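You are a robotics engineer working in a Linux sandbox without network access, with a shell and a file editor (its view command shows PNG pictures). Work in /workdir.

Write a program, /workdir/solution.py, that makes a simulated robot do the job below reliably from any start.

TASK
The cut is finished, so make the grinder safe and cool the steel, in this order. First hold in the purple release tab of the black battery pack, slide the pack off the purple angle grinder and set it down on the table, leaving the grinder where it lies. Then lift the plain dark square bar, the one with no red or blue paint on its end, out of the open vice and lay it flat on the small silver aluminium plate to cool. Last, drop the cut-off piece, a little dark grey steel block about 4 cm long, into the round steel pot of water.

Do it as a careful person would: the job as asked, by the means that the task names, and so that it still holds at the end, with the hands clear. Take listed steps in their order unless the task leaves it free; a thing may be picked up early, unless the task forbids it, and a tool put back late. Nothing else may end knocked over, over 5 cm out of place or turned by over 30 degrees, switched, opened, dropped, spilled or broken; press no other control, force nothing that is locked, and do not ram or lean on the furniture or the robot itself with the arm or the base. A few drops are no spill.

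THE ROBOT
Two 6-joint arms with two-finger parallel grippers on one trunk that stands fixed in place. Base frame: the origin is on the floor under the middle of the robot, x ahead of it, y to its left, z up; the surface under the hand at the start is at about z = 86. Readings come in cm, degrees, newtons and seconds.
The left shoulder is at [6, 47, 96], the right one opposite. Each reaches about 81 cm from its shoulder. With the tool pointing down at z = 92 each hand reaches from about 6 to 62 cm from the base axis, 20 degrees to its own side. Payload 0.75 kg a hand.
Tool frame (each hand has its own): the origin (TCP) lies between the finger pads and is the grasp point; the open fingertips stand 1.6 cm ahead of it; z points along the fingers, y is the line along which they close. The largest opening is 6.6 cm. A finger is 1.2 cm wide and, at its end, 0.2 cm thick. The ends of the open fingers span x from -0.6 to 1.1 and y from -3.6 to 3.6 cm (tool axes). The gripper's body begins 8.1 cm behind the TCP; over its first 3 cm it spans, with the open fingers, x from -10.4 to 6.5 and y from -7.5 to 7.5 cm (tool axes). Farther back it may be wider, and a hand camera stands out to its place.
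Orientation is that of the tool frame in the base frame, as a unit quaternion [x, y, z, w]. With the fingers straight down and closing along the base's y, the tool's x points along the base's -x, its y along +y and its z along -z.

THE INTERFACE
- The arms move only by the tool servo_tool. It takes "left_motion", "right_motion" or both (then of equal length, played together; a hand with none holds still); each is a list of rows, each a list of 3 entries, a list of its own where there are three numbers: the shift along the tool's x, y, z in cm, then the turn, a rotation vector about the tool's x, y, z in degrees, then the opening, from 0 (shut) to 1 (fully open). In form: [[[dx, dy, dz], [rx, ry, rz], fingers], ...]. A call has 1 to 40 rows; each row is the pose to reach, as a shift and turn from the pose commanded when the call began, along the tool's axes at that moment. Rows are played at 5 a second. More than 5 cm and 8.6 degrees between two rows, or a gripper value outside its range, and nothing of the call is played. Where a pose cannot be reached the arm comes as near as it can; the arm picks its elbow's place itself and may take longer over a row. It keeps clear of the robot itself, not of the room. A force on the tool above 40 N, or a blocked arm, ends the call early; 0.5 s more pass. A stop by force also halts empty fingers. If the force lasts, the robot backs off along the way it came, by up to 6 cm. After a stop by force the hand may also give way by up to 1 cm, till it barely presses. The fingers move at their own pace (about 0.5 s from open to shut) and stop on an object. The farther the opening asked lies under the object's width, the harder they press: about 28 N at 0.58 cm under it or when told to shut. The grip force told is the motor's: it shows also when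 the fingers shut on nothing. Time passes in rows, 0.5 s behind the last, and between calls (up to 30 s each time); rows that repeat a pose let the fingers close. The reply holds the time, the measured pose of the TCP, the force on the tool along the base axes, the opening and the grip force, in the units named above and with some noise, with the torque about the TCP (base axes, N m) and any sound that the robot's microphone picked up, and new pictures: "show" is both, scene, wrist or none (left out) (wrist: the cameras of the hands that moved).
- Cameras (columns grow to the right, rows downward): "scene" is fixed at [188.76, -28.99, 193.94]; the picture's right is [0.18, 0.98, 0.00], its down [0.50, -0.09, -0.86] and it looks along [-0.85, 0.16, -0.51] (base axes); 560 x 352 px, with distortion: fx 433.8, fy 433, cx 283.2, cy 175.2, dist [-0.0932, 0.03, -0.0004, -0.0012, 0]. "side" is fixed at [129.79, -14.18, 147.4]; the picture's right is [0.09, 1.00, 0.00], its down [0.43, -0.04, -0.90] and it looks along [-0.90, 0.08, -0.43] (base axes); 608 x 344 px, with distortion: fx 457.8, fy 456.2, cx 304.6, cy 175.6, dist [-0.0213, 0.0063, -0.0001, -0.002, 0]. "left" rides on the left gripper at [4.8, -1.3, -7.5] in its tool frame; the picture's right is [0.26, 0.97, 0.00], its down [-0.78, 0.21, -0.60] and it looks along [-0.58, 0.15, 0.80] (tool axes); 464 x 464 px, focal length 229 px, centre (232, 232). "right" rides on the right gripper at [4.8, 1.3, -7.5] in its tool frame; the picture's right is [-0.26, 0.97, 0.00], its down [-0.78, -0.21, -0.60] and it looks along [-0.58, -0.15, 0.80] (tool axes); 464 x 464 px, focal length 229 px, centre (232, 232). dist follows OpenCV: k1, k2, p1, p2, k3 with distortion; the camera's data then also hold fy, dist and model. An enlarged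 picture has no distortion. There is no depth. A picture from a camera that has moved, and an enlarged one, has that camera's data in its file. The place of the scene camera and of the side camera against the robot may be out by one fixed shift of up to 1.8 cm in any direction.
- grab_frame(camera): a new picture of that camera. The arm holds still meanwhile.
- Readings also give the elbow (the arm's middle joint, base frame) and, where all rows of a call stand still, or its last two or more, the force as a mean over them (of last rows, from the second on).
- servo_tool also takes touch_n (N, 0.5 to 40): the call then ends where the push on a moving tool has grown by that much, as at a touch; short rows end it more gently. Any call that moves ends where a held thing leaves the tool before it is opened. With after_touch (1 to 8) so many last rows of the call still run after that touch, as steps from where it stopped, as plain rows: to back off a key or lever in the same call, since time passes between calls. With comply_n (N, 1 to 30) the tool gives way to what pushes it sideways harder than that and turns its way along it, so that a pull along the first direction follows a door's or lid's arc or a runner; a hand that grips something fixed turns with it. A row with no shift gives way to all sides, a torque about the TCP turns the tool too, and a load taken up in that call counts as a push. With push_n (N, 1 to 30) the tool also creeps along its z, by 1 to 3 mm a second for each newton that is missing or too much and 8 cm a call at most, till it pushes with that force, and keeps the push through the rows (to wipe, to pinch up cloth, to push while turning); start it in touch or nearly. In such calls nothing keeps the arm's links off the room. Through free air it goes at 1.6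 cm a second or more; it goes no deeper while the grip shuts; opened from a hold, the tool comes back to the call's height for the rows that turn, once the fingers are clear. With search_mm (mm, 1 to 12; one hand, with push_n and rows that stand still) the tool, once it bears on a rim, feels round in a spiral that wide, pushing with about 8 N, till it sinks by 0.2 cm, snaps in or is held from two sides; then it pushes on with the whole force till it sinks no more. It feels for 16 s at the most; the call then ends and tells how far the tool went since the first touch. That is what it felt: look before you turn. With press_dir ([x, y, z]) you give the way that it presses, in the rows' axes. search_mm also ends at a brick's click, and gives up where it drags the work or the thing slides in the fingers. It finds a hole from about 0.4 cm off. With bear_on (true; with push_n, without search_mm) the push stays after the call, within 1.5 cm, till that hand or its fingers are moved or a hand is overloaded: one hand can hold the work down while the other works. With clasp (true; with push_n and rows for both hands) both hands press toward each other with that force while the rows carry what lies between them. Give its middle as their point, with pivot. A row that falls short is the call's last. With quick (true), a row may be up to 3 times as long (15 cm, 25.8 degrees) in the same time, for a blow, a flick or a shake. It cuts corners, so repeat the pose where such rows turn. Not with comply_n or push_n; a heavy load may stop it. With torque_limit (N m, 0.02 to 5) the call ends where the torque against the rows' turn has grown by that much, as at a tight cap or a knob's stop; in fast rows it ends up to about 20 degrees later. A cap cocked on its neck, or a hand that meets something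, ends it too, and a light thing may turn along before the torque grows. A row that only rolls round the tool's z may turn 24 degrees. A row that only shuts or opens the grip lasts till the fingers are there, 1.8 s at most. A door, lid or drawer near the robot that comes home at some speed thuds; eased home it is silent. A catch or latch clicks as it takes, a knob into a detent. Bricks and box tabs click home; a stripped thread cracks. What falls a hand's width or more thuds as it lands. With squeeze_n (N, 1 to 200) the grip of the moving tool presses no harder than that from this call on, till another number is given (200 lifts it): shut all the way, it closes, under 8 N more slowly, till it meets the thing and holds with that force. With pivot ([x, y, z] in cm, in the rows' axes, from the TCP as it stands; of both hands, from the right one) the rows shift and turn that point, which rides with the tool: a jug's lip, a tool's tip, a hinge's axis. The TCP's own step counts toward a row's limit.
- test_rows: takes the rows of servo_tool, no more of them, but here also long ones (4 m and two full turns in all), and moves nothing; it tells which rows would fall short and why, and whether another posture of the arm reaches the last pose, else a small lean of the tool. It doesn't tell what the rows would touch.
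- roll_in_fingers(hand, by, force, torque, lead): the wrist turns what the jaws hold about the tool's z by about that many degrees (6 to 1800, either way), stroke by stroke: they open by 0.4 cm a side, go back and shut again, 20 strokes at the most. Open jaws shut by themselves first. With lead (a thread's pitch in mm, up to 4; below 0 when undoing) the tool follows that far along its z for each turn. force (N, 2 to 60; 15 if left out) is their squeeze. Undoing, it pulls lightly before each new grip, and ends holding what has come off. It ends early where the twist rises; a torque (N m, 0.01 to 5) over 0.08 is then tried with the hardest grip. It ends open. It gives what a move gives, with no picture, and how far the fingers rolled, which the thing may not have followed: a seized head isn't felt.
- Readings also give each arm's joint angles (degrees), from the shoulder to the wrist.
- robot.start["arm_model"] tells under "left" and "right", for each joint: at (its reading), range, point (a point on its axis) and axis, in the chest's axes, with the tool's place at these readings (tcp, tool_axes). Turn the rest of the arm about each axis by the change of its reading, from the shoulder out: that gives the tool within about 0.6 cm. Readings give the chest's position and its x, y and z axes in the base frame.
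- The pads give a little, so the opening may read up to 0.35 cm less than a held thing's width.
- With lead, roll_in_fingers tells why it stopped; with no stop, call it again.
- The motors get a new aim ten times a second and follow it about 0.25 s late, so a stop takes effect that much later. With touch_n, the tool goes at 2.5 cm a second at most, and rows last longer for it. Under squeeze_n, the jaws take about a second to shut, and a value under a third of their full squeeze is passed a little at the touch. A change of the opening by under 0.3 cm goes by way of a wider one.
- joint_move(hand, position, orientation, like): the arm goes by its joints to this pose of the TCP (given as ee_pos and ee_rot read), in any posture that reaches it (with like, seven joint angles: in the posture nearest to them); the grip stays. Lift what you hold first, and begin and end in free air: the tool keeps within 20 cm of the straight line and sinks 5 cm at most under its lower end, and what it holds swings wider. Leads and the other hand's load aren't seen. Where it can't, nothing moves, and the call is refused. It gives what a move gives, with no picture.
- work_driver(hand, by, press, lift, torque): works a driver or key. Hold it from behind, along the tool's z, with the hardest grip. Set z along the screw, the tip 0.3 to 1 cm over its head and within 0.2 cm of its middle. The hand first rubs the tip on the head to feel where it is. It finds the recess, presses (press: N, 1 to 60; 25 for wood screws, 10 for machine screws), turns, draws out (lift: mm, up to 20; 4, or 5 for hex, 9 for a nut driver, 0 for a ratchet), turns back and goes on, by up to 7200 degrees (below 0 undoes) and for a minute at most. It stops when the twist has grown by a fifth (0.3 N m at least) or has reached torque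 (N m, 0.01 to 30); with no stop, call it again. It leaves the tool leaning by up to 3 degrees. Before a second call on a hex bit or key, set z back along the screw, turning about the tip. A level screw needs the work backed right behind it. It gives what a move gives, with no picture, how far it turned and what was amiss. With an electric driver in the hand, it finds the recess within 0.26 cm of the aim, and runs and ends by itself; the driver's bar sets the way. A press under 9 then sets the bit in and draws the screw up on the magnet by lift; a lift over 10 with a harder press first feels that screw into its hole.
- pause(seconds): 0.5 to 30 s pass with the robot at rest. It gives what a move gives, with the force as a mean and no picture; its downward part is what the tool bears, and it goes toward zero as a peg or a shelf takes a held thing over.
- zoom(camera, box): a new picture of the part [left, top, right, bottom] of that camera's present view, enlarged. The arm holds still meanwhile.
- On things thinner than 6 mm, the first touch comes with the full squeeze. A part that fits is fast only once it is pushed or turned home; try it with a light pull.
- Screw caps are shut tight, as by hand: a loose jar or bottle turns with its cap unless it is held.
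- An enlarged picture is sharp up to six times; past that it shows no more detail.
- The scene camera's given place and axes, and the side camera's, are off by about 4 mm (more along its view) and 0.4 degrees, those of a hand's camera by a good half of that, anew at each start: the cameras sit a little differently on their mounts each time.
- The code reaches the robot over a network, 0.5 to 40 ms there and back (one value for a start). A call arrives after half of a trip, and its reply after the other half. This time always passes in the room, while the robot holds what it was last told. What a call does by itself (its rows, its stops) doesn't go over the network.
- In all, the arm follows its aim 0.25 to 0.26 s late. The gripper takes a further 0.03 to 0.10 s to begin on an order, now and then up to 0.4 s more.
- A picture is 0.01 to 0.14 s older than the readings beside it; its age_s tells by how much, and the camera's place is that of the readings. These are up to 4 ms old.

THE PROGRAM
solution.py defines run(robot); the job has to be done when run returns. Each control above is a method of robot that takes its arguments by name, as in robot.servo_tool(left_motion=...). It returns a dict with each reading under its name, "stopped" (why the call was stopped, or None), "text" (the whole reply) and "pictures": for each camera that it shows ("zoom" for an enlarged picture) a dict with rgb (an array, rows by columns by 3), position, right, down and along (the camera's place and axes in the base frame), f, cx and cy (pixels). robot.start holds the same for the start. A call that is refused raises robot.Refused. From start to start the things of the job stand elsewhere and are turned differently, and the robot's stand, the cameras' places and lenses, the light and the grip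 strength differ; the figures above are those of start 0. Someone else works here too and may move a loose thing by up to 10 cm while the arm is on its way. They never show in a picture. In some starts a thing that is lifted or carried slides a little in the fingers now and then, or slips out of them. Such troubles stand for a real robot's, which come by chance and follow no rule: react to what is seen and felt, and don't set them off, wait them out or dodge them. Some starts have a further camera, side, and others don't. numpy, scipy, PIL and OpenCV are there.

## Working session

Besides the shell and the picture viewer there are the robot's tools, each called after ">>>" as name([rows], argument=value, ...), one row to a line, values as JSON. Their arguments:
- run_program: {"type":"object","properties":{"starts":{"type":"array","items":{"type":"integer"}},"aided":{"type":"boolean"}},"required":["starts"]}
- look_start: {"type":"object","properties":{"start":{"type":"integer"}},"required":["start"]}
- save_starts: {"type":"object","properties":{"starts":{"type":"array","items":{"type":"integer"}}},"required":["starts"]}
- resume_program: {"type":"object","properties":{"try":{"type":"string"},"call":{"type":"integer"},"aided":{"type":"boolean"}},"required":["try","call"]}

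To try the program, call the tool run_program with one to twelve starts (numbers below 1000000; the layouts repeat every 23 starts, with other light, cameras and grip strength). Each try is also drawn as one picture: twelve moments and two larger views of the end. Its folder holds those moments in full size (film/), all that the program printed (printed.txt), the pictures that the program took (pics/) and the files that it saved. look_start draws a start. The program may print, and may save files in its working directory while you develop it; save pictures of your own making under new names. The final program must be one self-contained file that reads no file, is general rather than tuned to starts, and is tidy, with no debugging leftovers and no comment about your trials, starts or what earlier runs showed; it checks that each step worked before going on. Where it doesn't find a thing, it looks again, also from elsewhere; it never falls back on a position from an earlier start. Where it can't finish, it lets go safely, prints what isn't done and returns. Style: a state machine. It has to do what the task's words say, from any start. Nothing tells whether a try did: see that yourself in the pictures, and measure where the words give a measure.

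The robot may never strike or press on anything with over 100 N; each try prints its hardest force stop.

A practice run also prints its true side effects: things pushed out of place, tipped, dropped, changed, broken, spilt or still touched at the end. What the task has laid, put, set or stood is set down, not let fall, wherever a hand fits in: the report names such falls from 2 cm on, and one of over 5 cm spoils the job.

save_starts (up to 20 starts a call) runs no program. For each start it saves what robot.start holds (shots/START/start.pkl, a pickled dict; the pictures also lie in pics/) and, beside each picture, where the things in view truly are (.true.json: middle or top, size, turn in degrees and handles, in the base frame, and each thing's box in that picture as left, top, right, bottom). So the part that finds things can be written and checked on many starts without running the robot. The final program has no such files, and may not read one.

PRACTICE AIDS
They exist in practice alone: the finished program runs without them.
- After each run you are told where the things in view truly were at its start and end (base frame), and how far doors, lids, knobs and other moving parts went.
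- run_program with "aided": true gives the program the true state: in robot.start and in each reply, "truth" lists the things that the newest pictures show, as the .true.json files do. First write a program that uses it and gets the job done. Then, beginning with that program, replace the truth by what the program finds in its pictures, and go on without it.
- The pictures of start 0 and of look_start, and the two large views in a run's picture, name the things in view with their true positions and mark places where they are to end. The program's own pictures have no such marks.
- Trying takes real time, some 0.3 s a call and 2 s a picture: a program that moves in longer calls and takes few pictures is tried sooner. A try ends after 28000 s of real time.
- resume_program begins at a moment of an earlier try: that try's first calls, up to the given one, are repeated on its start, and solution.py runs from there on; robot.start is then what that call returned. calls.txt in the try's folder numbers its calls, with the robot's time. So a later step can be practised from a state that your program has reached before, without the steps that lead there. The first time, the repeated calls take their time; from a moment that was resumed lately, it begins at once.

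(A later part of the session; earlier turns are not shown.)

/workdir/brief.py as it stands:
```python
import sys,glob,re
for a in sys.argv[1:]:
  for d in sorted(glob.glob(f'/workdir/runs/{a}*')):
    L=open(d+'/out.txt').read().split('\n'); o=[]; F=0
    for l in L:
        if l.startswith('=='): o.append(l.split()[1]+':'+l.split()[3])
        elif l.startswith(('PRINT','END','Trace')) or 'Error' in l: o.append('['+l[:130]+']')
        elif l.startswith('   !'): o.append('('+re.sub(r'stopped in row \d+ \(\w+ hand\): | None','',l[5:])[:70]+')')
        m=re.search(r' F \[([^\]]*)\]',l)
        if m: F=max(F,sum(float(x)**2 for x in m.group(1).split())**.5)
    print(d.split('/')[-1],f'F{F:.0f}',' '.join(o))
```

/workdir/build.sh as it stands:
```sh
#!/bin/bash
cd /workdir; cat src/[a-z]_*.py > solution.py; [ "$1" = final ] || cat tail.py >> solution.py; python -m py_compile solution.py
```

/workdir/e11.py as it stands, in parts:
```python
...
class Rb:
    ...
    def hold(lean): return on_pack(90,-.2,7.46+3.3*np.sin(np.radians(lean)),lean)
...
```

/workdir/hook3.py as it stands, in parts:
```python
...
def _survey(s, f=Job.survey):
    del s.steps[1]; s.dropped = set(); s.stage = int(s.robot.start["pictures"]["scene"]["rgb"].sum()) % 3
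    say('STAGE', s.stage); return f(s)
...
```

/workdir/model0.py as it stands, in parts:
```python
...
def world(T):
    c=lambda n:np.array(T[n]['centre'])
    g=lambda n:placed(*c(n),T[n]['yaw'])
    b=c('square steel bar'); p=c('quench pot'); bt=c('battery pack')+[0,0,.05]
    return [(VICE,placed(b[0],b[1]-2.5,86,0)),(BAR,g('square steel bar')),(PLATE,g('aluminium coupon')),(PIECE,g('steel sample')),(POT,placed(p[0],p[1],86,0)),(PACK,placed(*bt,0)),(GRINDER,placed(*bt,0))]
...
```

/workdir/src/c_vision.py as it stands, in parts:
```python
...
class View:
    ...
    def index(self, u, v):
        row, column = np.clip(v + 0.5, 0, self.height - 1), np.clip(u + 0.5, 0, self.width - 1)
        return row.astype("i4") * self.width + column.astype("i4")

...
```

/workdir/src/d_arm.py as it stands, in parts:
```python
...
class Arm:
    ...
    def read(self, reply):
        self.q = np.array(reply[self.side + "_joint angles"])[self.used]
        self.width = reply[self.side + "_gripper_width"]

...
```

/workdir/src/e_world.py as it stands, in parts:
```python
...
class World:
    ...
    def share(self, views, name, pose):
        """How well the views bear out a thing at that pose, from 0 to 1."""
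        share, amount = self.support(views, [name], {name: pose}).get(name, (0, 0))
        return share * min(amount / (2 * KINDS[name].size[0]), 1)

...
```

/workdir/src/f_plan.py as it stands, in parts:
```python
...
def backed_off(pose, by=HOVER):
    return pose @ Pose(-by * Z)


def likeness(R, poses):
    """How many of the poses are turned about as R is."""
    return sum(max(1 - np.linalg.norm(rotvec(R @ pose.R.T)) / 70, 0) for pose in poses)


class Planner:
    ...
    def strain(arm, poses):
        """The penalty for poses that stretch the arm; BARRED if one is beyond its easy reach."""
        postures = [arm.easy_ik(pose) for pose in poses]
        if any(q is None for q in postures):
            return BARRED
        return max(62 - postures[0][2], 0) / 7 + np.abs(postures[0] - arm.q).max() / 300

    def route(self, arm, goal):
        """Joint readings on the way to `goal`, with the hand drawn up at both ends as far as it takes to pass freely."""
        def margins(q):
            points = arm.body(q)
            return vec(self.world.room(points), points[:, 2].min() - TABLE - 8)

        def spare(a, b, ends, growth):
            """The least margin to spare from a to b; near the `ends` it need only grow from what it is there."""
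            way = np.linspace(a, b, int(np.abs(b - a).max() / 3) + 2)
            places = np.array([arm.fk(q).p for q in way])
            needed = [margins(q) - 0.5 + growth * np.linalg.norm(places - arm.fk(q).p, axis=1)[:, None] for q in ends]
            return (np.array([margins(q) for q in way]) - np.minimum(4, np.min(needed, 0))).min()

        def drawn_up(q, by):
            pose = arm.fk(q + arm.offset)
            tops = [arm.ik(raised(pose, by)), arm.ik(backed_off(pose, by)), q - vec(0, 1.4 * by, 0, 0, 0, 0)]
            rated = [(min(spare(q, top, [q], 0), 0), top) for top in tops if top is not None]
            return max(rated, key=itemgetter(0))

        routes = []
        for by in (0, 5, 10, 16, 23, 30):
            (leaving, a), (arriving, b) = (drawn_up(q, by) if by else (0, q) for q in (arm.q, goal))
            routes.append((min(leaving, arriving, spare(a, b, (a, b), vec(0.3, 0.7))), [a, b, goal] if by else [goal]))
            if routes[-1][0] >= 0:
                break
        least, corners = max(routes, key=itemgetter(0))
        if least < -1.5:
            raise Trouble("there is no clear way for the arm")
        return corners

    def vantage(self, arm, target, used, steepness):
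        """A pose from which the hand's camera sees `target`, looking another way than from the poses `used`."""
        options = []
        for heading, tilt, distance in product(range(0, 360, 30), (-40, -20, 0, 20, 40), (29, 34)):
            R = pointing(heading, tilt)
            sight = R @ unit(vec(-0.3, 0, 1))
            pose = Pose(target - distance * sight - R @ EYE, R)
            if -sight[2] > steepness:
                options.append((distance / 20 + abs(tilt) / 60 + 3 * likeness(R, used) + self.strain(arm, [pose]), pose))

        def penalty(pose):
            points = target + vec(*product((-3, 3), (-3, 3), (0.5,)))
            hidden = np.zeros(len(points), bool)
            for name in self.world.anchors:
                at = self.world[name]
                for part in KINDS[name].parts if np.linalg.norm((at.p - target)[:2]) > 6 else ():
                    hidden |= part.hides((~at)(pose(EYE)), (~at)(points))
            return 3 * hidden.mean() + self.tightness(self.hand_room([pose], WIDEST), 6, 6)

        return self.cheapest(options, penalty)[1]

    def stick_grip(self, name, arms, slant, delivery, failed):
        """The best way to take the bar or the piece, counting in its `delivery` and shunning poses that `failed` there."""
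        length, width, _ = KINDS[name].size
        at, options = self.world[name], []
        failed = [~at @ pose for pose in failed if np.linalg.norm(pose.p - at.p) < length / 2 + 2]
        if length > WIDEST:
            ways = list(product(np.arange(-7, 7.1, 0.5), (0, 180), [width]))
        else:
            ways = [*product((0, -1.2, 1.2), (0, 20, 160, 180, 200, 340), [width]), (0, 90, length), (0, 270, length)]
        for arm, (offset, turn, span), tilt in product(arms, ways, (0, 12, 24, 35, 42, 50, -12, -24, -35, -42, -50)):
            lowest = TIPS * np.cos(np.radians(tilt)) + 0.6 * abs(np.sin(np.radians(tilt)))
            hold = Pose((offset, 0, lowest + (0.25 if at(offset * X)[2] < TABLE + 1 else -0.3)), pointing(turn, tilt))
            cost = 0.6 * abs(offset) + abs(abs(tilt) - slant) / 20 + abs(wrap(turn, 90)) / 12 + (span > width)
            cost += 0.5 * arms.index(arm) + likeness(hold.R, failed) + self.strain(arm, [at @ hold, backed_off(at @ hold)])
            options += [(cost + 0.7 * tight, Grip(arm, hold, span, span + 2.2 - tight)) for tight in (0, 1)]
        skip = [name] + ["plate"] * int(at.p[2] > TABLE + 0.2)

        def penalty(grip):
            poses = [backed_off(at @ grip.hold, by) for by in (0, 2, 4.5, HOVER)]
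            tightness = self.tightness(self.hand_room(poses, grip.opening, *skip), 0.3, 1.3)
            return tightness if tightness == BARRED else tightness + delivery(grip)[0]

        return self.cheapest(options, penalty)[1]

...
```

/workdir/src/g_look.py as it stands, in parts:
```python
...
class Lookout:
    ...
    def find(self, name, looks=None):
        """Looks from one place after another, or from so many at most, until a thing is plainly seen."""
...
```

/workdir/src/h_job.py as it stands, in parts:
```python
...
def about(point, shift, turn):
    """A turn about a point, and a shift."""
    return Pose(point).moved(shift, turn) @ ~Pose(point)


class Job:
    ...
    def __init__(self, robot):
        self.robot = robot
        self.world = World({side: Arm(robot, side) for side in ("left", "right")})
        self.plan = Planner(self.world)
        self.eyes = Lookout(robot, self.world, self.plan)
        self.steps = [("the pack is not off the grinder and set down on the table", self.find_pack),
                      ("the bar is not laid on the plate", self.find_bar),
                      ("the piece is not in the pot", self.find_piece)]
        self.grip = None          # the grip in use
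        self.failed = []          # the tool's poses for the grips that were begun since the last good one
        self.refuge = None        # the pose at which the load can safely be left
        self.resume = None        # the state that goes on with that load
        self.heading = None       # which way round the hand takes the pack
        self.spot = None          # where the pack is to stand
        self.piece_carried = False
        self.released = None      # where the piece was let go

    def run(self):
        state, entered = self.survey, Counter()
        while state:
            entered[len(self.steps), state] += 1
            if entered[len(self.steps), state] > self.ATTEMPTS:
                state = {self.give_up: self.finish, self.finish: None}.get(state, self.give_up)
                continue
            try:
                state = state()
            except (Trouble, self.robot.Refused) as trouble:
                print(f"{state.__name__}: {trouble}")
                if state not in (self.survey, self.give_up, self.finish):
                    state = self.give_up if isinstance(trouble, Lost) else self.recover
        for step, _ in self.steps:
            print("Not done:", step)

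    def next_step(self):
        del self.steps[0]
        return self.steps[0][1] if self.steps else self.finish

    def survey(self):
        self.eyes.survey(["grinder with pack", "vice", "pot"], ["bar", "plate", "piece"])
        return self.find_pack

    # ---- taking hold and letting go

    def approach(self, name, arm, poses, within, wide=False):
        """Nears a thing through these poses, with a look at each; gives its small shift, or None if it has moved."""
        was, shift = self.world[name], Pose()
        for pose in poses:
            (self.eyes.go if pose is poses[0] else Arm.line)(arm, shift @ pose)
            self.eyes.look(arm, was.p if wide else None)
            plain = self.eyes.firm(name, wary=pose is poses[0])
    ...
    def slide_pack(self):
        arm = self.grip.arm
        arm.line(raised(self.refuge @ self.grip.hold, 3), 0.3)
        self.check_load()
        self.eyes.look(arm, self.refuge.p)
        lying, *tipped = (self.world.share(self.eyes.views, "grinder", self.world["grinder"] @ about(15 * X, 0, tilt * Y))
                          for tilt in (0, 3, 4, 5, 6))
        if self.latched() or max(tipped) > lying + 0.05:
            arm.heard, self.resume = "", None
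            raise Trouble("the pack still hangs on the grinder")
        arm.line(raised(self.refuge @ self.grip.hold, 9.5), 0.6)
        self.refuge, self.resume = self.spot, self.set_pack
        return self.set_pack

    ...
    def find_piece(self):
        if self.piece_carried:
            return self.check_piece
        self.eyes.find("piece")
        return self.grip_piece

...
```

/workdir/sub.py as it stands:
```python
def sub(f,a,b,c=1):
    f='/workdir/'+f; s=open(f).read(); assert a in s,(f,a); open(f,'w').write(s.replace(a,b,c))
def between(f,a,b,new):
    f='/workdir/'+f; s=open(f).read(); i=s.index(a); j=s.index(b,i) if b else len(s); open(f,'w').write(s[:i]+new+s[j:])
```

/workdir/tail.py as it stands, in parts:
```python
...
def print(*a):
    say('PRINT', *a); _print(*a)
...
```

```bash
cd /workdir && cat > /tmp/ed.py <<'EOF'
import sys; sys.path.insert(0,'/workdir')
from sub import *
sub('src/f_plan.py','Joint readings on the way to `goal`, with the hand drawn up at both ends as far as it takes to pass freely.','Joint readings on the way to `goal`; the hand is drawn up at both ends as far as it takes to pass freely.')
sub('src/f_plan.py','''                options.append((distance / 20 + abs(tilt) / 60 + 3 * likeness(R, used) + self.strain(arm, [pose]), pose))
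''','''                cost = distance / 20 + abs(tilt) / 60 + 3 * likeness(R, used) + self.strain(arm, [pose])
                options.append((cost, pose))
''')
sub('src/f_plan.py','The best way to take the bar or the piece, counting in its `delivery` and shunning poses that `failed` there.','The best grip on the bar or the piece, counting in its `delivery` and shunning poses that `failed` there.')
sub('src/f_plan.py','''            cost += 0.5 * arms.index(arm) + likeness(hold.R, failed) + self.strain(arm, [at @ hold, backed_off(at @ hold)])
''','''            cost += 0.5 * arms.index(arm) + likeness(hold.R, failed)
            cost += self.strain(arm, [at @ hold, backed_off(at @ hold)])
''')
sub('src/h_job.py','''        lying, *tipped = (self.world.share(self.eyes.views, "grinder", self.world["grinder"] @ about(15 * X, 0, tilt * Y))
                          for tilt in (0, 3, 4, 5, 6))
''','''        tiltings = [self.world["grinder"] @ about(15 * X, 0, tilt * Y) for tilt in (0, 3, 4, 5, 6)]
        lying, *tipped = (self.world.share(self.eyes.views, "grinder", pose) for pose in tiltings)
''')
between('src/h_job.py','            except (Trouble, self.robot.Refused)','        for step, _ in','''            except Exception as trouble:          # whatever it is, the hand must not be left with its load
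                print(f"{state.__name__}: {trouble}")
                if state not in (self.give_up, self.finish):
                    state = self.give_up if isinstance(trouble, Lost) else self.recover
''')
between('src/h_job.py','    def survey(self):','    # ---- taking hold','''    def survey(self):
        """Places what the fixed cameras show; the large things must be known, so that the arms can keep clear."""
        large = ["grinder with pack", "vice", "pot"]
        self.eyes.survey(large, ["bar", "plate", "piece"])
        for name in large:
            if name not in self.world:
                self.eyes.find(name)
        return self.next_step()

''')
sub('src/h_job.py','''        self.steps = [("the pack is not off''','''        self.steps = [("the grinder, the vice and the pot are not all found", self.survey),
                      ("the pack is not off''')
sub('src/h_job.py','''        if self.piece_carried:
            return self.check_piece
''','''        if "pot" not in self.world:
            self.eyes.find("pot")
        if self.piece_carried:
            return self.check_piece
''')
EOF
python /tmp/ed.py; awk 'length > 120 {print FILENAME":"FNR": "$0}' src/*.py; sed -n 10,75p src/h_job.py
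python - <<'EOF'
import ast,re,collections
s=''.join(open(f'/workdir/src/{n}').read() for n in sorted(__import__('os').listdir('/workdir/src')) if n.endswith('.py'))
t=ast.parse(s)
names=set()
for n in ast.walk(t):
    if isinstance(n,(ast.FunctionDef,ast.ClassDef)): names.add(n.name)
    if isinstance(n,ast.Assign):
        for x in ast.walk(n.targets[0]):
            if isinstance(x,ast.Name): names.add(x.id)
            if isinstance(x,ast.Attribute): names.add(x.attr)
    if isinstance(n,ast.arg): names.add(n.arg)
    if isinstance(n,ast.alias): names.add(n.asname or n.name)
print([n for n in names if len(re.findall(r'\b'+n+r'\b',s))<2])
EOF
```

```text
    return Pose(point).moved(shift, turn) @ ~Pose(point)


class Job:
    """A state machine: each state is a method that does its part, checks it and gives the next state."""

    ATTEMPTS = 8

    def __init__(self, robot):
        self.robot = robot
        self.world = World({side: Arm(robot, side) for side in ("left", "right")})
        self.plan = Planner(self.world)
        self.eyes = Lookout(robot, self.world, self.plan)
        self.steps = [("the grinder, the vice and the pot are not all found", self.survey),
                      ("the pack is not off the grinder and set down on the table", self.find_pack),
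                      ("the bar is not laid on the plate", self.find_bar),
                      ("the piece is not in the pot", self.find_piece)]
        self.grip = None          # the grip in use
        self.failed = []          # the tool's poses for the grips that were begun since the last good one
        self.refuge = None        # the pose at which the load can safely be left
        self.resume = None        # the state that goes on with that load
        self.heading = None       # which way round the hand takes the pack
        self.spot = None          # where the pack is to stand
        self.piece_carried = False
        self.released = None      # where the piece was let go

    def run(self):
        state, entered = self.survey, Counter()
        while state:
            entered[len(self.steps), state] += 1
            if entered[len(self.steps), state] > self.ATTEMPTS:
                state = {self.give_up: self.finish, self.finish: None}.get(state, self.give_up)
                continue
            try:
                state = state()
            except Exception as trouble:          # whatever it is, the hand must not be left with its load
                print(f"{state.__name__}: {trouble}")
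                if state not in (self.give_up, self.finish):
                    state = self.give_up if isinstance(trouble, Lost) else self.recover
        for step, _ in self.steps:
            print("Not done:", step)

    def next_step(self):
        del self.steps[0]
        return self.steps[0][1] if self.steps else self.finish

    def survey(self):
        """Places what the fixed cameras show; the large things must be known, so that the arms can keep clear."""
        large = ["grinder with pack", "vice", "pot"]
        self.eyes.survey(large, ["bar", "plate", "piece"])
        for name in large:
            if name not in self.world:
                self.eyes.find(name)
        return self.next_step()

    # ---- taking hold and letting go

    def approach(self, name, arm, poses, within, wide=False):
        """Nears a thing through these poses, with a look at each; gives its small shift, or None if it has moved."""
        was, shift = self.world[name], Pose()
        for pose in poses:
            (self.eyes.go if pose is poses[0] else Arm.line)(arm, shift @ pose)
            self.eyes.look(arm, was.p if wide else None)
            plain = self.eyes.firm(name, wary=pose is poses[0])
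            if not plain and not self.eyes.sees(name):
                raise Trouble(f"the {name} is no longer there")
['__contains__', '__invert__', '__matmul__', '__getitem__', '__call__']
```

```bash
cd /workdir && sed -i 's/del s.steps\[1\]/del s.steps[2]/' hook3.py && ./build.sh
```

```text
(no output)
```

>>> run_program(starts=[100,101,102,103,104,105,106,107,108,109,110,111], aided=true)

```text
start 100: the program ran to its end; ended at 438 s after 129 calls; force stops 0; side effects: none; picture: runs/041_start100/film.png
truly, at the start (base frame, cm): angle grinder middle [52.4, -24.7, 90.8], turned 0.0 degrees; square steel bar middle [47.6, 2.5, 95.1], turned 90.0 degrees; aluminium coupon middle [39.0, 33.5, 86.2], turned 140.0 degrees; steel sample middle [38.2, 12.7, 86.6], turned -120.0 degrees; quench pot middle [33.0, 0.0, 92.5], turned 90.0 degrees; battery release tab middle [35.5, -20.5, 96.2], turned to -0.0 degrees (shut 0.0, open 14.0); battery pack middle [38.3, -20.5, 92.1], turned 0.0 degrees; vice jaw middle [54.0, 0.0, 92.5], slid to 3.0 (shut 0.0, open 3.2)
truly, at the end (base frame, cm): angle grinder middle [52.9, -24.6, 90.8], turned 0.0 degrees; square steel bar middle [39.5, 33.5, 87.0], turned 140.0 degrees; aluminium coupon middle [39.5, 33.5, 86.2], turned 139.0 degrees; steel sample middle [32.8, 0.4, 87.0], turned -89.0 degrees; quench pot middle [33.0, 0.0, 92.5], turned 90.0 degrees; battery release tab middle [28.6, -33.1, 95.3], turned to -0.0 degrees (shut 0.0, open 14.0); battery pack middle [31.3, -32.6, 91.2], turned 10.0 degrees; ear defenders middle [40.0, 70.0, 90.1], turned 90.0 degrees
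truly, parts that move: battery release tab turns from 0 (shut) to 14 (open) degrees: -0 at the start, -0 to 14 on the way, -0 at the end; vice jaw slides from 0 (shut) to 32 (open) mm: 30 at the start, 30 to 30 on the way, 30 at the end; cut-off disc turns from 0 (shut) to 360 (open) degrees: 0 at the start, 0 to 0 on the way, -0 at the end; vice screw handle turns from 0 (shut) to 2880 (open) degrees: 2700 at the start, 2700 to 2700 on the way, 2700 at the end; grinder switch slides from 0 (shut) to 12 (open) mm: 0 at the start, 0 to 0 on the way, 0 at the end
set_pack: stopped in row 9 (right hand): the held thing left the tool; the commanded pose is now the measured one
grip_piece: stopped in row 6 (left hand): the held thing left the tool; the commanded pose is now the measured one

start 101: the simulator could not run this start; take another

start 102: the program ran to its end; ended at 430 s after 128 calls; force stops 0; side effects: none; picture: runs/041_start102/film.png
truly, at the start (base frame, cm): angle grinder middle [52.4, -34.7, 90.8], turned 0.0 degrees; square steel bar middle [47.6, -7.5, 95.1], turned 90.0 degrees; aluminium coupon middle [51.2, 21.6, 86.2], turned 50.0 degrees; steel sample middle [33.5, 15.0, 86.6], turned 58.0 degrees; quench pot middle [33.0, -10.0, 92.5], turned 90.0 degrees; battery release tab middle [35.5, -30.5, 96.2], turned to -0.0 degrees (shut 0.0, open 14.0); battery pack middle [38.3, -30.5, 92.1], turned 0.0 degrees; ear defenders middle [40.0, 60.0, 90.1], turned 90.0 degrees; vice jaw middle [54.0, -10.0, 92.5], slid to 3.0 (shut 0.0, open 3.2); cut-off disc middle [65.4, -30.5, 94.3], turned to 0.0 degrees (shut 0.0, open 360.0)
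truly, at the end (base frame, cm): angle grinder middle [52.9, -34.6, 90.8], turned 0.0 degrees; square steel bar middle [51.0, 21.4, 87.0], turned 67.0 degrees; aluminium coupon middle [51.2, 21.6, 86.2], turned 50.0 degrees; steel sample middle [33.4, -10.9, 87.0], turned 116.0 degrees; quench pot middle [33.0, -10.0, 92.5], turned 90.0 degrees; battery release tab middle [32.6, -41.7, 95.3], turned to -0.0 degrees (shut 0.0, open 14.0); battery pack middle [35.4, -41.7, 91.2], turned 0.0 degrees; ear defenders middle [40.0, 60.0, 90.1], turned 90.0 degrees
truly, parts that move: battery release tab turns from 0 (shut) to 14 (open) degrees: -0 at the start, -0 to 14 on the way, -0 at the end; vice jaw slides from 0 (shut) to 32 (open) mm: 30 at the start, 30 to 30 on the way, 30 at the end; cut-off disc turns from 0 (shut) to 360 (open) degrees: 0 at the start, 0 to 0 on the way, -0 at the end; vice screw handle turns from 0 (shut) to 2880 (open) degrees: 2700 at the start, 2700 to 2700 on the way, 2700 at the end; grinder switch slides from 0 (shut) to 12 (open) mm: 0 at the start, 0 to 0 on the way, 0 at the end
grip_piece: stopped in row 9 (left hand): the held thing left the tool; the commanded pose is now the measured one

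start 103: the program did not end by itself; ended at 2 s after 4 calls; force stops 0; side effects: none; picture: runs/041_start103/film.png
truly, at the start (base frame, cm): angle grinder middle [52.4, -24.7, 90.8], turned 0.0 degrees; square steel bar middle [47.6, 2.5, 95.1], turned 90.0 degrees; aluminium coupon middle [52.6, 30.9, 86.2], turned 92.0 degrees; steel sample middle [43.9, 9.5, 86.6], turned -50.0 degrees; quench pot middle [33.0, 0.0, 92.5], turned 90.0 degrees; battery release tab middle [35.5, -20.5, 96.2], turned to -0.0 degrees (shut 0.0, open 14.0); battery pack middle [38.3, -20.5, 92.1], turned 0.0 degrees; vice jaw middle [54.0, 0.0, 92.5], slid to 3.0 (shut 0.0, open 3.2)
truly, at the end (base frame, cm): angle grinder middle [52.4, -24.7, 90.8], turned 0.0 degrees; square steel bar middle [47.6, 2.5, 95.1], turned 90.0 degrees; aluminium coupon middle [52.6, 30.9, 86.2], turned 92.0 degrees; steel sample middle [43.9, 9.5, 86.6], turned -50.0 degrees; quench pot middle [33.0, 0.0, 92.5], turned 90.0 degrees; battery release tab middle [35.5, -20.5, 96.2], turned to -0.0 degrees (shut 0.0, open 14.0); battery pack middle [38.3, -20.5, 92.1], turned 0.0 degrees; vice jaw middle [54.0, 0.0, 92.5], slid to 3.0 (shut 0.0, open 3.2)
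truly, parts that move: battery release tab turns from 0 (shut) to 14 (open) degrees: -0 at the start, -0 to -0 on the way, -0 at the end; vice jaw slides from 0 (shut) to 32 (open) mm: 30 at the start, 30 to 30 on the way, 30 at the end; grinder switch slides from 0 (shut) to 12 (open) mm: 0 at the start, 0 to 0 on the way, 0 at the end

start 104: the program ran to its end; ended at 448 s after 135 calls; force stops 0; side effects: none; picture: runs/041_start104/film.png
truly, at the start (base frame, cm): angle grinder middle [57.4, -29.7, 90.8], turned 0.0 degrees; square steel bar middle [52.6, -2.5, 95.1], turned 90.0 degrees; aluminium coupon middle [57.8, 27.7, 86.2], turned 113.0 degrees; steel sample middle [34.9, 5.7, 86.6], turned 18.0 degrees; quench pot middle [38.0, -5.0, 92.5], turned 90.0 degrees; battery release tab middle [40.5, -25.5, 96.2], turned to -0.0 degrees (shut 0.0, open 14.0); battery pack middle [43.3, -25.5, 92.1], turned 0.0 degrees; vice jaw middle [59.0, -5.0, 92.5], slid to 3.0 (shut 0.0, open 3.2); grinder switch middle [59.6, -28.9, 89.6], slid to 0.0 (shut 0.0, open 1.2)
truly, at the end (base frame, cm): angle grinder middle [58.0, -29.5, 90.8], turned 0.0 degrees; square steel bar middle [58.0, 27.8, 87.0], turned 114.0 degrees; aluminium coupon middle [58.2, 27.7, 86.2], turned 112.0 degrees; steel sample middle [39.6, -8.7, 87.0], turned 19.0 degrees; quench pot middle [38.0, -5.0, 92.5], turned 90.0 degrees; battery release tab middle [38.9, -37.2, 95.3], turned to -0.0 degrees (shut 0.0, open 14.0); battery pack middle [41.7, -37.2, 91.2], turned 0.0 degrees; ear defenders middle [45.0, 65.0, 90.1], turned 90.0 degrees
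truly, parts that move: battery release tab turns from 0 (shut) to 14 (open) degrees: -0 at the start, -0 to 14 on the way, -0 at the end; vice jaw slides from 0 (shut) to 32 (open) mm: 30 at the start, 30 to 30 on the way, 30 at the end; grinder switch slides from 0 (shut) to 12 (open) mm: 0 at the start, 0 to 0 on the way, 0 at the end; cut-off disc turns from 0 (shut) to 360 (open) degrees: 0 at the start, 0 to 0 on the way, 0 at the end; vice screw handle turns from 0 (shut) to 2880 (open) degrees: 2700 at the start, 2700 to 2700 on the way, 2700 at the end
grip_bar: the fingers did not get round the bar

start 105: the program did not end by itself; ended at 2 s after 4 calls; force stops 0; side effects: none; picture: runs/041_start105/film.png
truly, at the start (base frame, cm): angle grinder middle [52.4, -24.7, 90.8], turned 0.0 degrees; square steel bar middle [47.6, 2.5, 95.1], turned 90.0 degrees; aluminium coupon middle [58.5, 34.2, 86.2], turned 68.0 degrees; steel sample middle [36.0, 9.5, 86.6], turned 161.0 degrees; quench pot middle [33.0, 0.0, 92.5], turned 90.0 degrees; battery release tab middle [35.5, -20.5, 96.2], turned to -0.0 degrees (shut 0.0, open 14.0); battery pack middle [38.3, -20.5, 92.1], turned 0.0 degrees; ear defenders middle [40.0, 70.0, 90.1], turned 90.0 degrees; vice jaw middle [54.0, 0.0, 92.5], slid to 3.0 (shut 0.0, open 3.2); grinder switch middle [54.6, -23.9, 89.6], slid to 0.0 (shut 0.0, open 1.2)
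truly, at the end (base frame, cm): angle grinder middle [52.4, -24.7, 90.8], turned 0.0 degrees; square steel bar middle [47.6, 2.5, 95.1], turned 90.0 degrees; aluminium coupon middle [58.5, 34.2, 86.2], turned 68.0 degrees; steel sample middle [36.0, 9.5, 86.6], turned 161.0 degrees; quench pot middle [33.0, 0.0, 92.5], turned 90.0 degrees; battery release tab middle [35.5, -20.5, 96.2], turned to -0.0 degrees (shut 0.0, open 14.0); battery pack middle [38.3, -20.5, 92.1], turned 0.0 degrees; ear defenders middle [40.0, 70.0, 90.1], turned 90.0 degrees; vice jaw middle [54.0, 0.0, 92.5], slid to 3.0 (shut 0.0, open 3.2); grinder switch middle [54.6, -23.9, 89.6], slid to 0.0 (shut 0.0, open 1.2)
truly, parts that move: battery release tab turns from 0 (shut) to 14 (open) degrees: -0 at the start, -0 to -0 on the way, -0 at the end; vice jaw slides from 0 (shut) to 32 (open) mm: 30 at the start, 30 to 30 on the way, 30 at the end; grinder switch slides from 0 (shut) to 12 (open) mm: 0 at the start, 0 to 0 on the way, 0 at the end

start 106: the simulator could not run this start; take another

start 107: the program ran to its end; ended at 390 s after 118 calls; force stops 0; side effects: none; picture: runs/041_start107/film.png
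truly, at the start (base frame, cm): angle grinder middle [52.4, -24.7, 90.8], turned 0.0 degrees; square steel bar middle [47.6, 2.5, 95.1], turned 90.0 degrees; aluminium coupon middle [60.9, 27.0, 86.2], turned 179.0 degrees; steel sample middle [43.8, 17.7, 86.6], turned -163.0 degrees; quench pot middle [33.0, 0.0, 92.5], turned 90.0 degrees; battery release tab middle [35.5, -20.5, 96.2], turned to -0.0 degrees (shut 0.0, open 14.0); battery pack middle [38.3, -20.5, 92.1], turned 0.0 degrees; grinder switch middle [54.6, -23.9, 89.6], slid to 0.0 (shut 0.0, open 1.2); vice jaw middle [54.0, 0.0, 92.5], slid to 3.0 (shut 0.0, open 3.2); cut-off disc middle [65.4, -20.5, 94.3], turned to 0.0 degrees (shut 0.0, open 360.0)
truly, at the end (base frame, cm): angle grinder middle [52.9, -24.5, 90.8], turned 0.0 degrees; square steel bar middle [61.0, 27.0, 87.0], turned 149.0 degrees; aluminium coupon middle [61.0, 26.9, 86.2], turned 178.0 degrees; steel sample middle [33.6, 0.1, 87.0], turned 157.0 degrees; quench pot middle [33.0, 0.0, 92.5], turned 90.0 degrees; battery release tab middle [37.5, -31.7, 95.3], turned to -0.0 degrees (shut 0.0, open 14.0); battery pack middle [40.3, -31.6, 91.2], turned 0.0 degrees; ear defenders middle [40.0, 70.0, 90.1], turned 90.0 degrees; grinder switch middle [55.2, -23.8, 89.6], slid to 0.0 (shut 0.0, open 1.2)
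truly, parts that move: battery release tab turns from 0 (shut) to 14 (open) degrees: -0 at the start, -0 to 14 on the way, -0 at the end; grinder switch slides from 0 (shut) to 12 (open) mm: 0 at the start, 0 to 0 on the way, 0 at the end; vice jaw slides from 0 (shut) to 32 (open) mm: 30 at the start, 30 to 30 on the way, 30 at the end; cut-off disc turns from 0 (shut) to 360 (open) degrees: 0 at the start, 0 to 0 on the way, 0 at the end; vice screw handle turns from 0 (shut) to 2880 (open) degrees: 2700 at the start, 2700 to 2700 on the way, 2700 at the end

start 108: the program ran to its end; ended at 390 s after 121 calls; force stops 0; side effects: none; picture: runs/041_start108/film.png
truly, at the start (base frame, cm): angle grinder middle [52.4, -19.7, 90.8], turned 0.0 degrees; square steel bar middle [47.6, 7.5, 95.1], turned 90.0 degrees; aluminium coupon middle [45.1, 37.1, 86.2], turned -103.0 degrees; steel sample middle [29.2, 22.2, 86.6], turned -120.0 degrees; quench pot middle [33.0, 5.0, 92.5], turned 90.0 degrees; battery release tab middle [35.5, -15.5, 96.2], turned to -0.0 degrees (shut 0.0, open 14.0); battery pack middle [38.3, -15.5, 92.1], turned 0.0 degrees; vice jaw middle [54.0, 5.0, 92.5], slid to 3.0 (shut 0.0, open 3.2); cut-off disc middle [65.4, -15.5, 94.3], turned to 0.0 degrees (shut 0.0, open 360.0)
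truly, at the end (base frame, cm): angle grinder middle [52.7, -19.6, 90.8], turned 0.0 degrees; square steel bar middle [45.1, 36.9, 87.0], turned 79.0 degrees; aluminium coupon middle [44.7, 37.0, 86.2], turned -101.0 degrees; steel sample middle [32.8, 4.9, 87.0], turned -155.0 degrees; quench pot middle [33.0, 5.0, 92.5], turned 90.0 degrees; battery release tab middle [39.4, -27.2, 95.3], turned to -0.0 degrees (shut 0.0, open 14.0); battery pack middle [42.2, -27.2, 91.2], turned 0.0 degrees; ear defenders middle [40.0, 75.0, 90.1], turned 90.0 degrees
truly, parts that move: battery release tab turns from 0 (shut) to 14 (open) degrees: -0 at the start, -0 to 14 on the way, -0 at the end; vice jaw slides from 0 (shut) to 32 (open) mm: 30 at the start, 30 to 30 on the way, 30 at the end; cut-off disc turns from 0 (shut) to 360 (open) degrees: 0 at the start, 0 to 0 on the way, -0 at the end; grinder switch slides from 0 (shut) to 12 (open) mm: 0 at the start, 0 to 0 on the way, 0 at the end; vice screw handle turns from 0 (shut) to 2880 (open) degrees: 2700 at the start, 2700 to 2700 on the way, 2700 at the end

start 109: the program ran to its end; ended at 404 s after 121 calls; force stops 0; side effects: none; picture: runs/041_start109/film.png
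truly, at the start (base frame, cm): angle grinder middle [52.4, -34.7, 90.8], turned 0.0 degrees; square steel bar middle [47.6, -7.5, 95.1], turned 90.0 degrees; aluminium coupon middle [43.4, 26.2, 86.2], turned -173.0 degrees; steel sample middle [35.3, 11.2, 86.6], turned 116.0 degrees; quench pot middle [33.0, -10.0, 92.5], turned 90.0 degrees; battery release tab middle [35.5, -30.5, 96.2], turned to -0.0 degrees (shut 0.0, open 14.0); battery pack middle [38.3, -30.5, 92.1], turned 0.0 degrees; ear defenders middle [40.0, 60.0, 90.1], turned 90.0 degrees; vice jaw middle [54.0, -10.0, 92.5], slid to 3.0 (shut 0.0, open 3.2); cut-off disc middle [65.4, -30.5, 94.3], turned to 0.0 degrees (shut 0.0, open 360.0); vice screw handle middle [65.0, -10.0, 91.6], turned to 2700.0 degrees (shut 0.0, open 2880.0)
truly, at the end (base frame, cm): angle grinder middle [53.0, -34.6, 90.8], turned 0.0 degrees; square steel bar middle [43.5, 25.9, 87.0], turned -174.0 degrees; aluminium coupon middle [43.5, 26.2, 86.2], turned -174.0 degrees; steel sample middle [33.7, -12.2, 87.0], turned 97.0 degrees; quench pot middle [33.0, -10.0, 92.5], turned 90.0 degrees; battery release tab middle [33.5, -42.3, 95.3], turned to -0.0 degrees (shut 0.0, open 14.0); battery pack middle [36.3, -42.3, 91.2], turned 1.0 degrees; ear defenders middle [40.0, 60.0, 90.1], turned 90.0 degrees
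truly, parts that move: battery release tab turns from 0 (shut) to 14 (open) degrees: -0 at the start, -0 to 14 on the way, -0 at the end; vice jaw slides from 0 (shut) to 32 (open) mm: 30 at the start, 30 to 30 on the way, 30 at the end; cut-off disc turns from 0 (shut) to 360 (open) degrees: 0 at the start, 0 to 0 on the way, 0 at the end; vice screw handle turns from 0 (shut) to 2880 (open) degrees: 2700 at the start, 2700 to 2700 on the way, 2700 at the end; grinder switch slides from 0 (shut) to 12 (open) mm: 0 at the start, 0 to 0 on the way, 0 at the end

start 110: the program ran to its end; ended at 510 s after 154 calls; force stops 0; side effects: none; picture: runs/041_start110/film.png
truly, at the start (base frame, cm): angle grinder middle [52.4, -34.7, 90.8], turned 0.0 degrees; square steel bar middle [47.6, -7.5, 95.1], turned 90.0 degrees; aluminium coupon middle [49.4, 27.5, 86.2], turned -165.0 degrees; steel sample middle [34.0, 12.5, 86.6], turned -51.0 degrees; quench pot middle [33.0, -10.0, 92.5], turned 90.0 degrees; battery release tab middle [35.5, -30.5, 96.2], turned to -0.0 degrees (shut 0.0, open 14.0); battery pack middle [38.3, -30.5, 92.1], turned 0.0 degrees; ear defenders middle [40.0, 60.0, 90.1], turned 90.0 degrees; vice jaw middle [54.0, -10.0, 92.5], slid to 3.0 (shut 0.0, open 3.2)
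truly, at the end (base frame, cm): angle grinder middle [53.1, -34.6, 90.8], turned 0.0 degrees; square steel bar middle [49.4, 27.5, 87.0], turned -166.0 degrees; aluminium coupon middle [49.5, 27.9, 86.2], turned -167.0 degrees; steel sample middle [34.7, -13.1, 87.0], turned -67.0 degrees; quench pot middle [33.0, -10.0, 92.5], turned 90.0 degrees; battery release tab middle [36.4, -42.6, 95.3], turned to -0.0 degrees (shut 0.0, open 14.0); battery pack middle [39.2, -42.6, 91.2], turned 0.0 degrees; ear defenders middle [40.0, 60.0, 90.1], turned 90.0 degrees
truly, parts that move: battery release tab turns from 0 (shut) to 14 (open) degrees: -0 at the start, -0 to 14 on the way, -0 at the end; vice jaw slides from 0 (shut) to 32 (open) mm: 30 at the start, 30 to 30 on the way, 30 at the end; grinder switch slides from 0 (shut) to 12 (open) mm: 0 at the start, 0 to 0 on the way, 0 at the end; cut-off disc turns from 0 (shut) to 360 (open) degrees: 0 at the start, 0 to 0 on the way, 0 at the end; vice screw handle turns from 0 (shut) to 2880 (open) degrees: 2700 at the start, 2700 to 2700 on the way, 2700 at the end

start 111: the program ran to its end; ended at 529 s after 156 calls; force stops 0; side effects: none; picture: runs/041_start111/film.png
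truly, at the start (base frame, cm): angle grinder middle [57.4, -29.7, 90.8], turned 0.0 degrees; square steel bar middle [52.6, -2.5, 95.1], turned 90.0 degrees; aluminium coupon middle [59.6, 20.8, 86.2], turned 173.0 degrees; steel sample middle [49.1, 9.5, 86.6], turned -138.0 degrees; quench pot middle [38.0, -5.0, 92.5], turned 90.0 degrees; battery release tab middle [40.5, -25.5, 96.2], turned to -0.0 degrees (shut 0.0, open 14.0); battery pack middle [43.3, -25.5, 92.1], turned 0.0 degrees; ear defenders middle [45.0, 65.0, 90.1], turned 90.0 degrees; vice jaw middle [59.0, -5.0, 92.5], slid to 3.0 (shut 0.0, open 3.2); grinder switch middle [59.6, -28.9, 89.6], slid to 0.0 (shut 0.0, open 1.2)
truly, at the end (base frame, cm): angle grinder middle [57.6, -29.6, 90.8], turned 0.0 degrees; square steel bar middle [60.1, 20.7, 87.0], turned 172.0 degrees; aluminium coupon middle [59.6, 20.9, 86.2], turned 173.0 degrees; steel sample middle [38.5, -5.3, 87.0], turned 157.0 degrees; quench pot middle [38.0, -5.0, 92.5], turned 90.0 degrees; battery release tab middle [39.1, -38.9, 95.3], turned to -0.0 degrees (shut 0.0, open 14.0); battery pack middle [41.9, -38.9, 91.2], turned 0.0 degrees; ear defenders middle [45.0, 65.0, 90.1], turned 90.0 degrees
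truly, parts that move: battery release tab turns from 0 (shut) to 14 (open) degrees: -0 at the start, -0 to 14 on the way, -0 at the end; vice jaw slides from 0 (shut) to 32 (open) mm: 30 at the start, 30 to 30 on the way, 30 at the end; grinder switch slides from 0 (shut) to 12 (open) mm: 0 at the start, 0 to 0 on the way, 0 at the end; cut-off disc turns from 0 (shut) to 360 (open) degrees: 0 at the start, 0 to 0 on the way, 0 at the end; vice screw handle turns from 0 (shut) to 2880 (open) degrees: 2700 at the start, 2700 to 2700 on the way, 2700 at the end
grip_piece: stopped in row 6 (left hand): the held thing left the tool; the commanded pose is now the measured one
grip_piece: stopped in row 6 (left hand): the held thing left the tool; the commanded pose is now the measured one
```

```bash
cd /workdir && python brief.py 041
```

```text
041_start100 F26 survey:0 find_pack:4 plan_pack:6 grip_pack:17 (25 click) free_pack:25 (28 pop) slide_pack:28 set_pack:33 (35 the held thing left the tool; the commanded pose is now the measure) [PRINT set_pack: stopped in row 9 (right hand): the held thing left the tool; the commanded pose is now the measured one] recover:35 find_pack:37 check_pack:37 find_bar:41 grip_bar:43 lay_bar:58 check_bar:77 find_piece:79 grip_piece:79 (89 the held thing left the tool; the commanded pose is now the measure) [PRINT grip_piece: stopped in row 6 (left hand): the held thing left the tool; the commanded pose is now the measured one] recover:89 find_piece:91 grip_piece:95 drop_piece:104 check_piece:117 finish:127 [END t 1361]
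041_start101 F0 survey:0
041_start102 F35 survey:0 find_pack:4 plan_pack:6 grip_pack:14 (22 click) free_pack:22 (25 pop) slide_pack:25 set_pack:30 check_pack:40 find_bar:42 grip_bar:46 lay_bar:62 check_bar:78 find_piece:80 grip_piece:80 (88 the held thing left the tool; the commanded pose is now the measure) [PRINT grip_piece: stopped in row 9 (left hand): the held thing left the tool; the commanded pose is now the measured one] recover:88 find_piece:90 grip_piece:94 drop_piece:102 check_piece:115 finish:126 [END t 1331]
041_start103 F0 survey:0
041_start104 F34 survey:0 find_pack:4 plan_pack:6 grip_pack:16 (27 click) free_pack:27 (30 pop) slide_pack:30 set_pack:35 check_pack:46 find_bar:48 grip_bar:50 [PRINT grip_bar: the fingers did not get round the bar] recover:65 find_bar:67 grip_bar:69 lay_bar:80 check_bar:97 find_piece:99 grip_piece:99 drop_piece:108 check_piece:120 finish:133 [END t 1362]
041_start105 F0 survey:0
041_start106 F0 survey:0
041_start107 F26 survey:0 find_pack:4 plan_pack:6 grip_pack:16 (26 click) free_pack:26 (29 pop) slide_pack:29 set_pack:34 check_pack:43 find_bar:45 grip_bar:47 lay_bar:62 check_bar:79 find_piece:81 grip_piece:81 drop_piece:92 check_piece:105 finish:116 [END t 1196]
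041_start108 F29 survey:0 find_pack:4 plan_pack:6 grip_pack:12 (23 click) free_pack:23 (26 pop) slide_pack:26 set_pack:31 check_pack:42 find_bar:44 grip_bar:46 lay_bar:60 check_bar:78 find_piece:80 grip_piece:87 drop_piece:95 check_piece:109 finish:119 [END t 1273]
041_start109 F30 survey:0 find_pack:4 plan_pack:6 grip_pack:14 (23 click) free_pack:23 (26 pop) slide_pack:26 set_pack:31 check_pack:41 find_bar:43 grip_bar:47 lay_bar:64 check_bar:82 find_piece:84 grip_piece:84 drop_piece:95 check_piece:108 finish:119 [END t 1294]
041_start110 F33 survey:0 find_pack:4 plan_pack:6 grip_pack:15 (23 click) free_pack:23 (26 pop) slide_pack:26 set_pack:31 check_pack:41 find_bar:43 grip_bar:45 lay_bar:64 check_bar:82 find_piece:84 grip_piece:84 find_piece:90 grip_piece:113 drop_piece:125 check_piece:139 finish:152 [END t 1452]
041_start111 F34 survey:0 find_pack:4 plan_pack:6 grip_pack:14 (25 click) free_pack:25 (28 pop) slide_pack:28 set_pack:33 check_pack:42 find_bar:44 grip_bar:46 lay_bar:61 check_bar:84 find_piece:86 grip_piece:86 (96 the held thing left the tool; the commanded pose is now the measure) [PRINT grip_piece: stopped in row 6 (left hand): the held thing left the tool; the commanded pose is now the measured one] recover:96 find_piece:98 grip_piece:102 (110 the held thing left the tool; the commanded pose is now the measur) [PRINT grip_piece: stopped in row 6 (left hand): the held thing left the tool; the commanded pose is now the measured one] recover:110 find_piece:112 grip_piece:116 drop_piece:127 check_piece:141 finish:154 [END t 1364]
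```

```bash
cd /workdir && for s in 101 103 105 106; do echo == $s; ls -la runs/041_start$s; cat runs/041_start$s/out.txt | cut -c1-200; cat runs/041_start$s/printed.txt; cat runs/041_start$s/calls.txt; done; free -m; nproc; cat /sys/fs/cgroup/memory.max /sys/fs/cgroup/memory.events /sys/fs/cgroup/memory.peak /sys/fs/cgroup/cpu.max 2>&1; dmesg 2>/dev/null | tail -5; df -h /workdir
```

```text
== 101
total 320
drwxr-xr-x   4 agent agent  4096 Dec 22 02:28 .
drwxr-xr-x 101 agent agent  4096 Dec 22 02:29 ..
drwxr-xr-x   2 agent agent  4096 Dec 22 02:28 .link
-rw-r--r--   1 agent agent 50736 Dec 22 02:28 o000.jpg
-rw-r--r--   1 agent agent 47994 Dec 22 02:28 o001.jpg
-rw-r--r--   1 agent agent 59977 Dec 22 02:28 o002.jpg
-rw-r--r--   1 agent agent 53832 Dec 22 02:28 o003.jpg
-rw-r--r--   1 agent agent   437 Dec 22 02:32 out.txt
drwxr-xr-x   2 agent agent  4096 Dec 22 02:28 pics
-rw-r--r--   1 agent agent     0 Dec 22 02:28 printed.txt
-rw-r--r--   1 agent agent 85130 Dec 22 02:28 solution.py
== survey call 0 t 0
   view 0 call 4 scene 
   view 1 call 4 scene 
   view 2 call 4 side 
   view 3 call 4 side 
   leads grinder with pack 0.65[-0.27 -1.63  0.9 ] 0.22[13.05 18.25 -6.82] 0.19[-22.09 -29.68 154.98]
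   leads vice 0.60[ 0.3  -0.54  0.  ] 0.23[ -21.84   -1.74 -137.75] 0.21[-34.5   44.22  91.92]
   leads pot 0.74[ 0.46 -0.44  0.  ] 0.26[ 34.02 -17.08   0.  ] 0.19[16.3  17.56  0.  ]
   leads bar 0.73[ 0.27 -0.51  0.13]
== 103
total 1116
drwxr-xr-x   4 agent agent   4096 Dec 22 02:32 .
drwxr-xr-x 101 agent agent   4096 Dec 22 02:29 ..
-rw-r--r--   1 agent agent     52 Jan  1  1970 calls.txt
drwxr-xr-x   2 agent agent   4096 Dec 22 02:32 film
-rw-r--r--   1 agent agent 827222 Jan  1  1970 film.png
-rw-r--r--   1 agent agent  45280 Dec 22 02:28 o000.jpg
-rw-r--r--   1 agent agent  43492 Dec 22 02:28 o001.jpg
-rw-r--r--   1 agent agent  54843 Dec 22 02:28 o002.jpg
-rw-r--r--   1 agent agent  49649 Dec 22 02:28 o003.jpg
-rw-r--r--   1 agent agent    226 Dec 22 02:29 out.txt
drwxr-xr-x   2 agent agent   4096 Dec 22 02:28 pics
-rw-r--r--   1 agent agent      0 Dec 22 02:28 printed.txt
-rw-r--r--   1 agent agent  85130 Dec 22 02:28 solution.py
== survey call 0 t 0
   view 0 call 4 scene 
   view 1 call 4 scene 
   view 2 call 4 side 
   view 3 call 4 side 
   leads grinder with pack 0.52[ 49.58 -21.84   0.  ] 0.40[ 18.23  10.42 173.42] 0.39[  25.13  -22.96 -174.97]
1 0.1 s zoom
2 0.7 s zoom
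3 1.1 s zoom
4 1.7 s zoom
== 105
total 1152
drwxr-xr-x   4 agent agent   4096 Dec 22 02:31 .
drwxr-xr-x 101 agent agent   4096 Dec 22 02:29 ..
-rw-r--r--   1 agent agent     52 Jan  1  1970 calls.txt
drwxr-xr-x   2 agent agent   4096 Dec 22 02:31 film
-rw-r--r--   1 agent agent 856363 Jan  1  1970 film.png
-rw-r--r--   1 agent agent  48944 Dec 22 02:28 o000.jpg
-rw-r--r--   1 agent agent  47035 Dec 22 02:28 o001.jpg
-rw-r--r--   1 agent agent  54063 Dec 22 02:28 o002.jpg
-rw-r--r--   1 agent agent  52510 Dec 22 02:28 o003.jpg
-rw-r--r--   1 agent agent    392 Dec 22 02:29 out.txt
drwxr-xr-x   2 agent agent   4096 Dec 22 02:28 pics
-rw-r--r--   1 agent agent      0 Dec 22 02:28 printed.txt
-rw-r--r--   1 agent agent  85130 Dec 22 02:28 solution.py
== survey call 0 t 0
   view 0 call 4 scene 
   view 1 call 4 scene 
   view 2 call 4 side 
   view 3 call 4 side 
   leads grinder with pack 0.58[ 52.59 -20.63   0.9 ] 0.39[ 23.64 -19.13 173.3 ] 0.36[ 24.46 -17.93 169.28]
   leads vice 0.61[ 0.77 -0.31  0.  ] 0.39[ -4.99  -0.25 179.87] 0.34[  -1.99   -0.13 -179.87]
   leads pot 0.59[ 0.91 -0.41  0.  ]
   leads bar 0.79[ 0.7  -0.08 -0.51]
1 0.1 s zoom
2 0.7 s zoom
3 1.2 s zoom
4 1.6 s zoom
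== 106
total 308
drwxr-xr-x   4 agent agent  4096 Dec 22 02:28 .
drwxr-xr-x 101 agent agent  4096 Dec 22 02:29 ..
drwxr-xr-x   2 agent agent  4096 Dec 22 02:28 .link
-rw-r--r--   1 agent agent 49607 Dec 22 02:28 o000.jpg
-rw-r--r--   1 agent agent 49374 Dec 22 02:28 o001.jpg
-rw-r--r--   1 agent agent 51010 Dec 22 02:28 o002.jpg
-rw-r--r--   1 agent agent 47657 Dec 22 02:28 o003.jpg
-rw-r--r--   1 agent agent   434 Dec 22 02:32 out.txt
drwxr-xr-x   2 agent agent  4096 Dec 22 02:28 pics
-rw-r--r--   1 agent agent     0 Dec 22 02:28 printed.txt
-rw-r--r--   1 agent agent 85130 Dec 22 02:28 solution.py
== survey call 0 t 0
   view 0 call 4 scene 
   view 1 call 4 scene 
   view 2 call 4 side 
   view 3 call 4 side 
   leads grinder with pack 0.62[ 53.77 -20.18   0.  ] 0.31[ 24.89 -41.33 -88.59] 0.26[ 52.87  -5.56 -94.4 ]
   leads vice 0.71[1.21 0.65 0.  ] 0.28[ -7.79   0.71 178.93] 0.22[-3.77 -4.99 91.07]
   leads pot 0.75[1.19 0.91 0.  ] 0.13[ 27.83 -11.53   0.  ] 0.12[  1.27 -29.73   0.  ]
   leads bar 0.81[ 1.15  0.62 -0.07]
               total        used        free      shared  buff/cache   available
Mem:            3987         409        3301          13         539        3577
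Swap:              0           0           0
2
cat: /sys/fs/cgroup/memory.max: No such file or directory
cat: /sys/fs/cgroup/memory.events: No such file or directory
cat: /sys/fs/cgroup/memory.peak: No such file or directory
cat: /sys/fs/cgroup/cpu.max: No such file or directory
Filesystem      Size  Used Avail Use% Mounted on
/dev/vda        252G  4.5G   77G   6% /cat: runs/041_start101/calls.txt: No such file or directory
cat: runs/041_start106/calls.txt: No such file or directory
```

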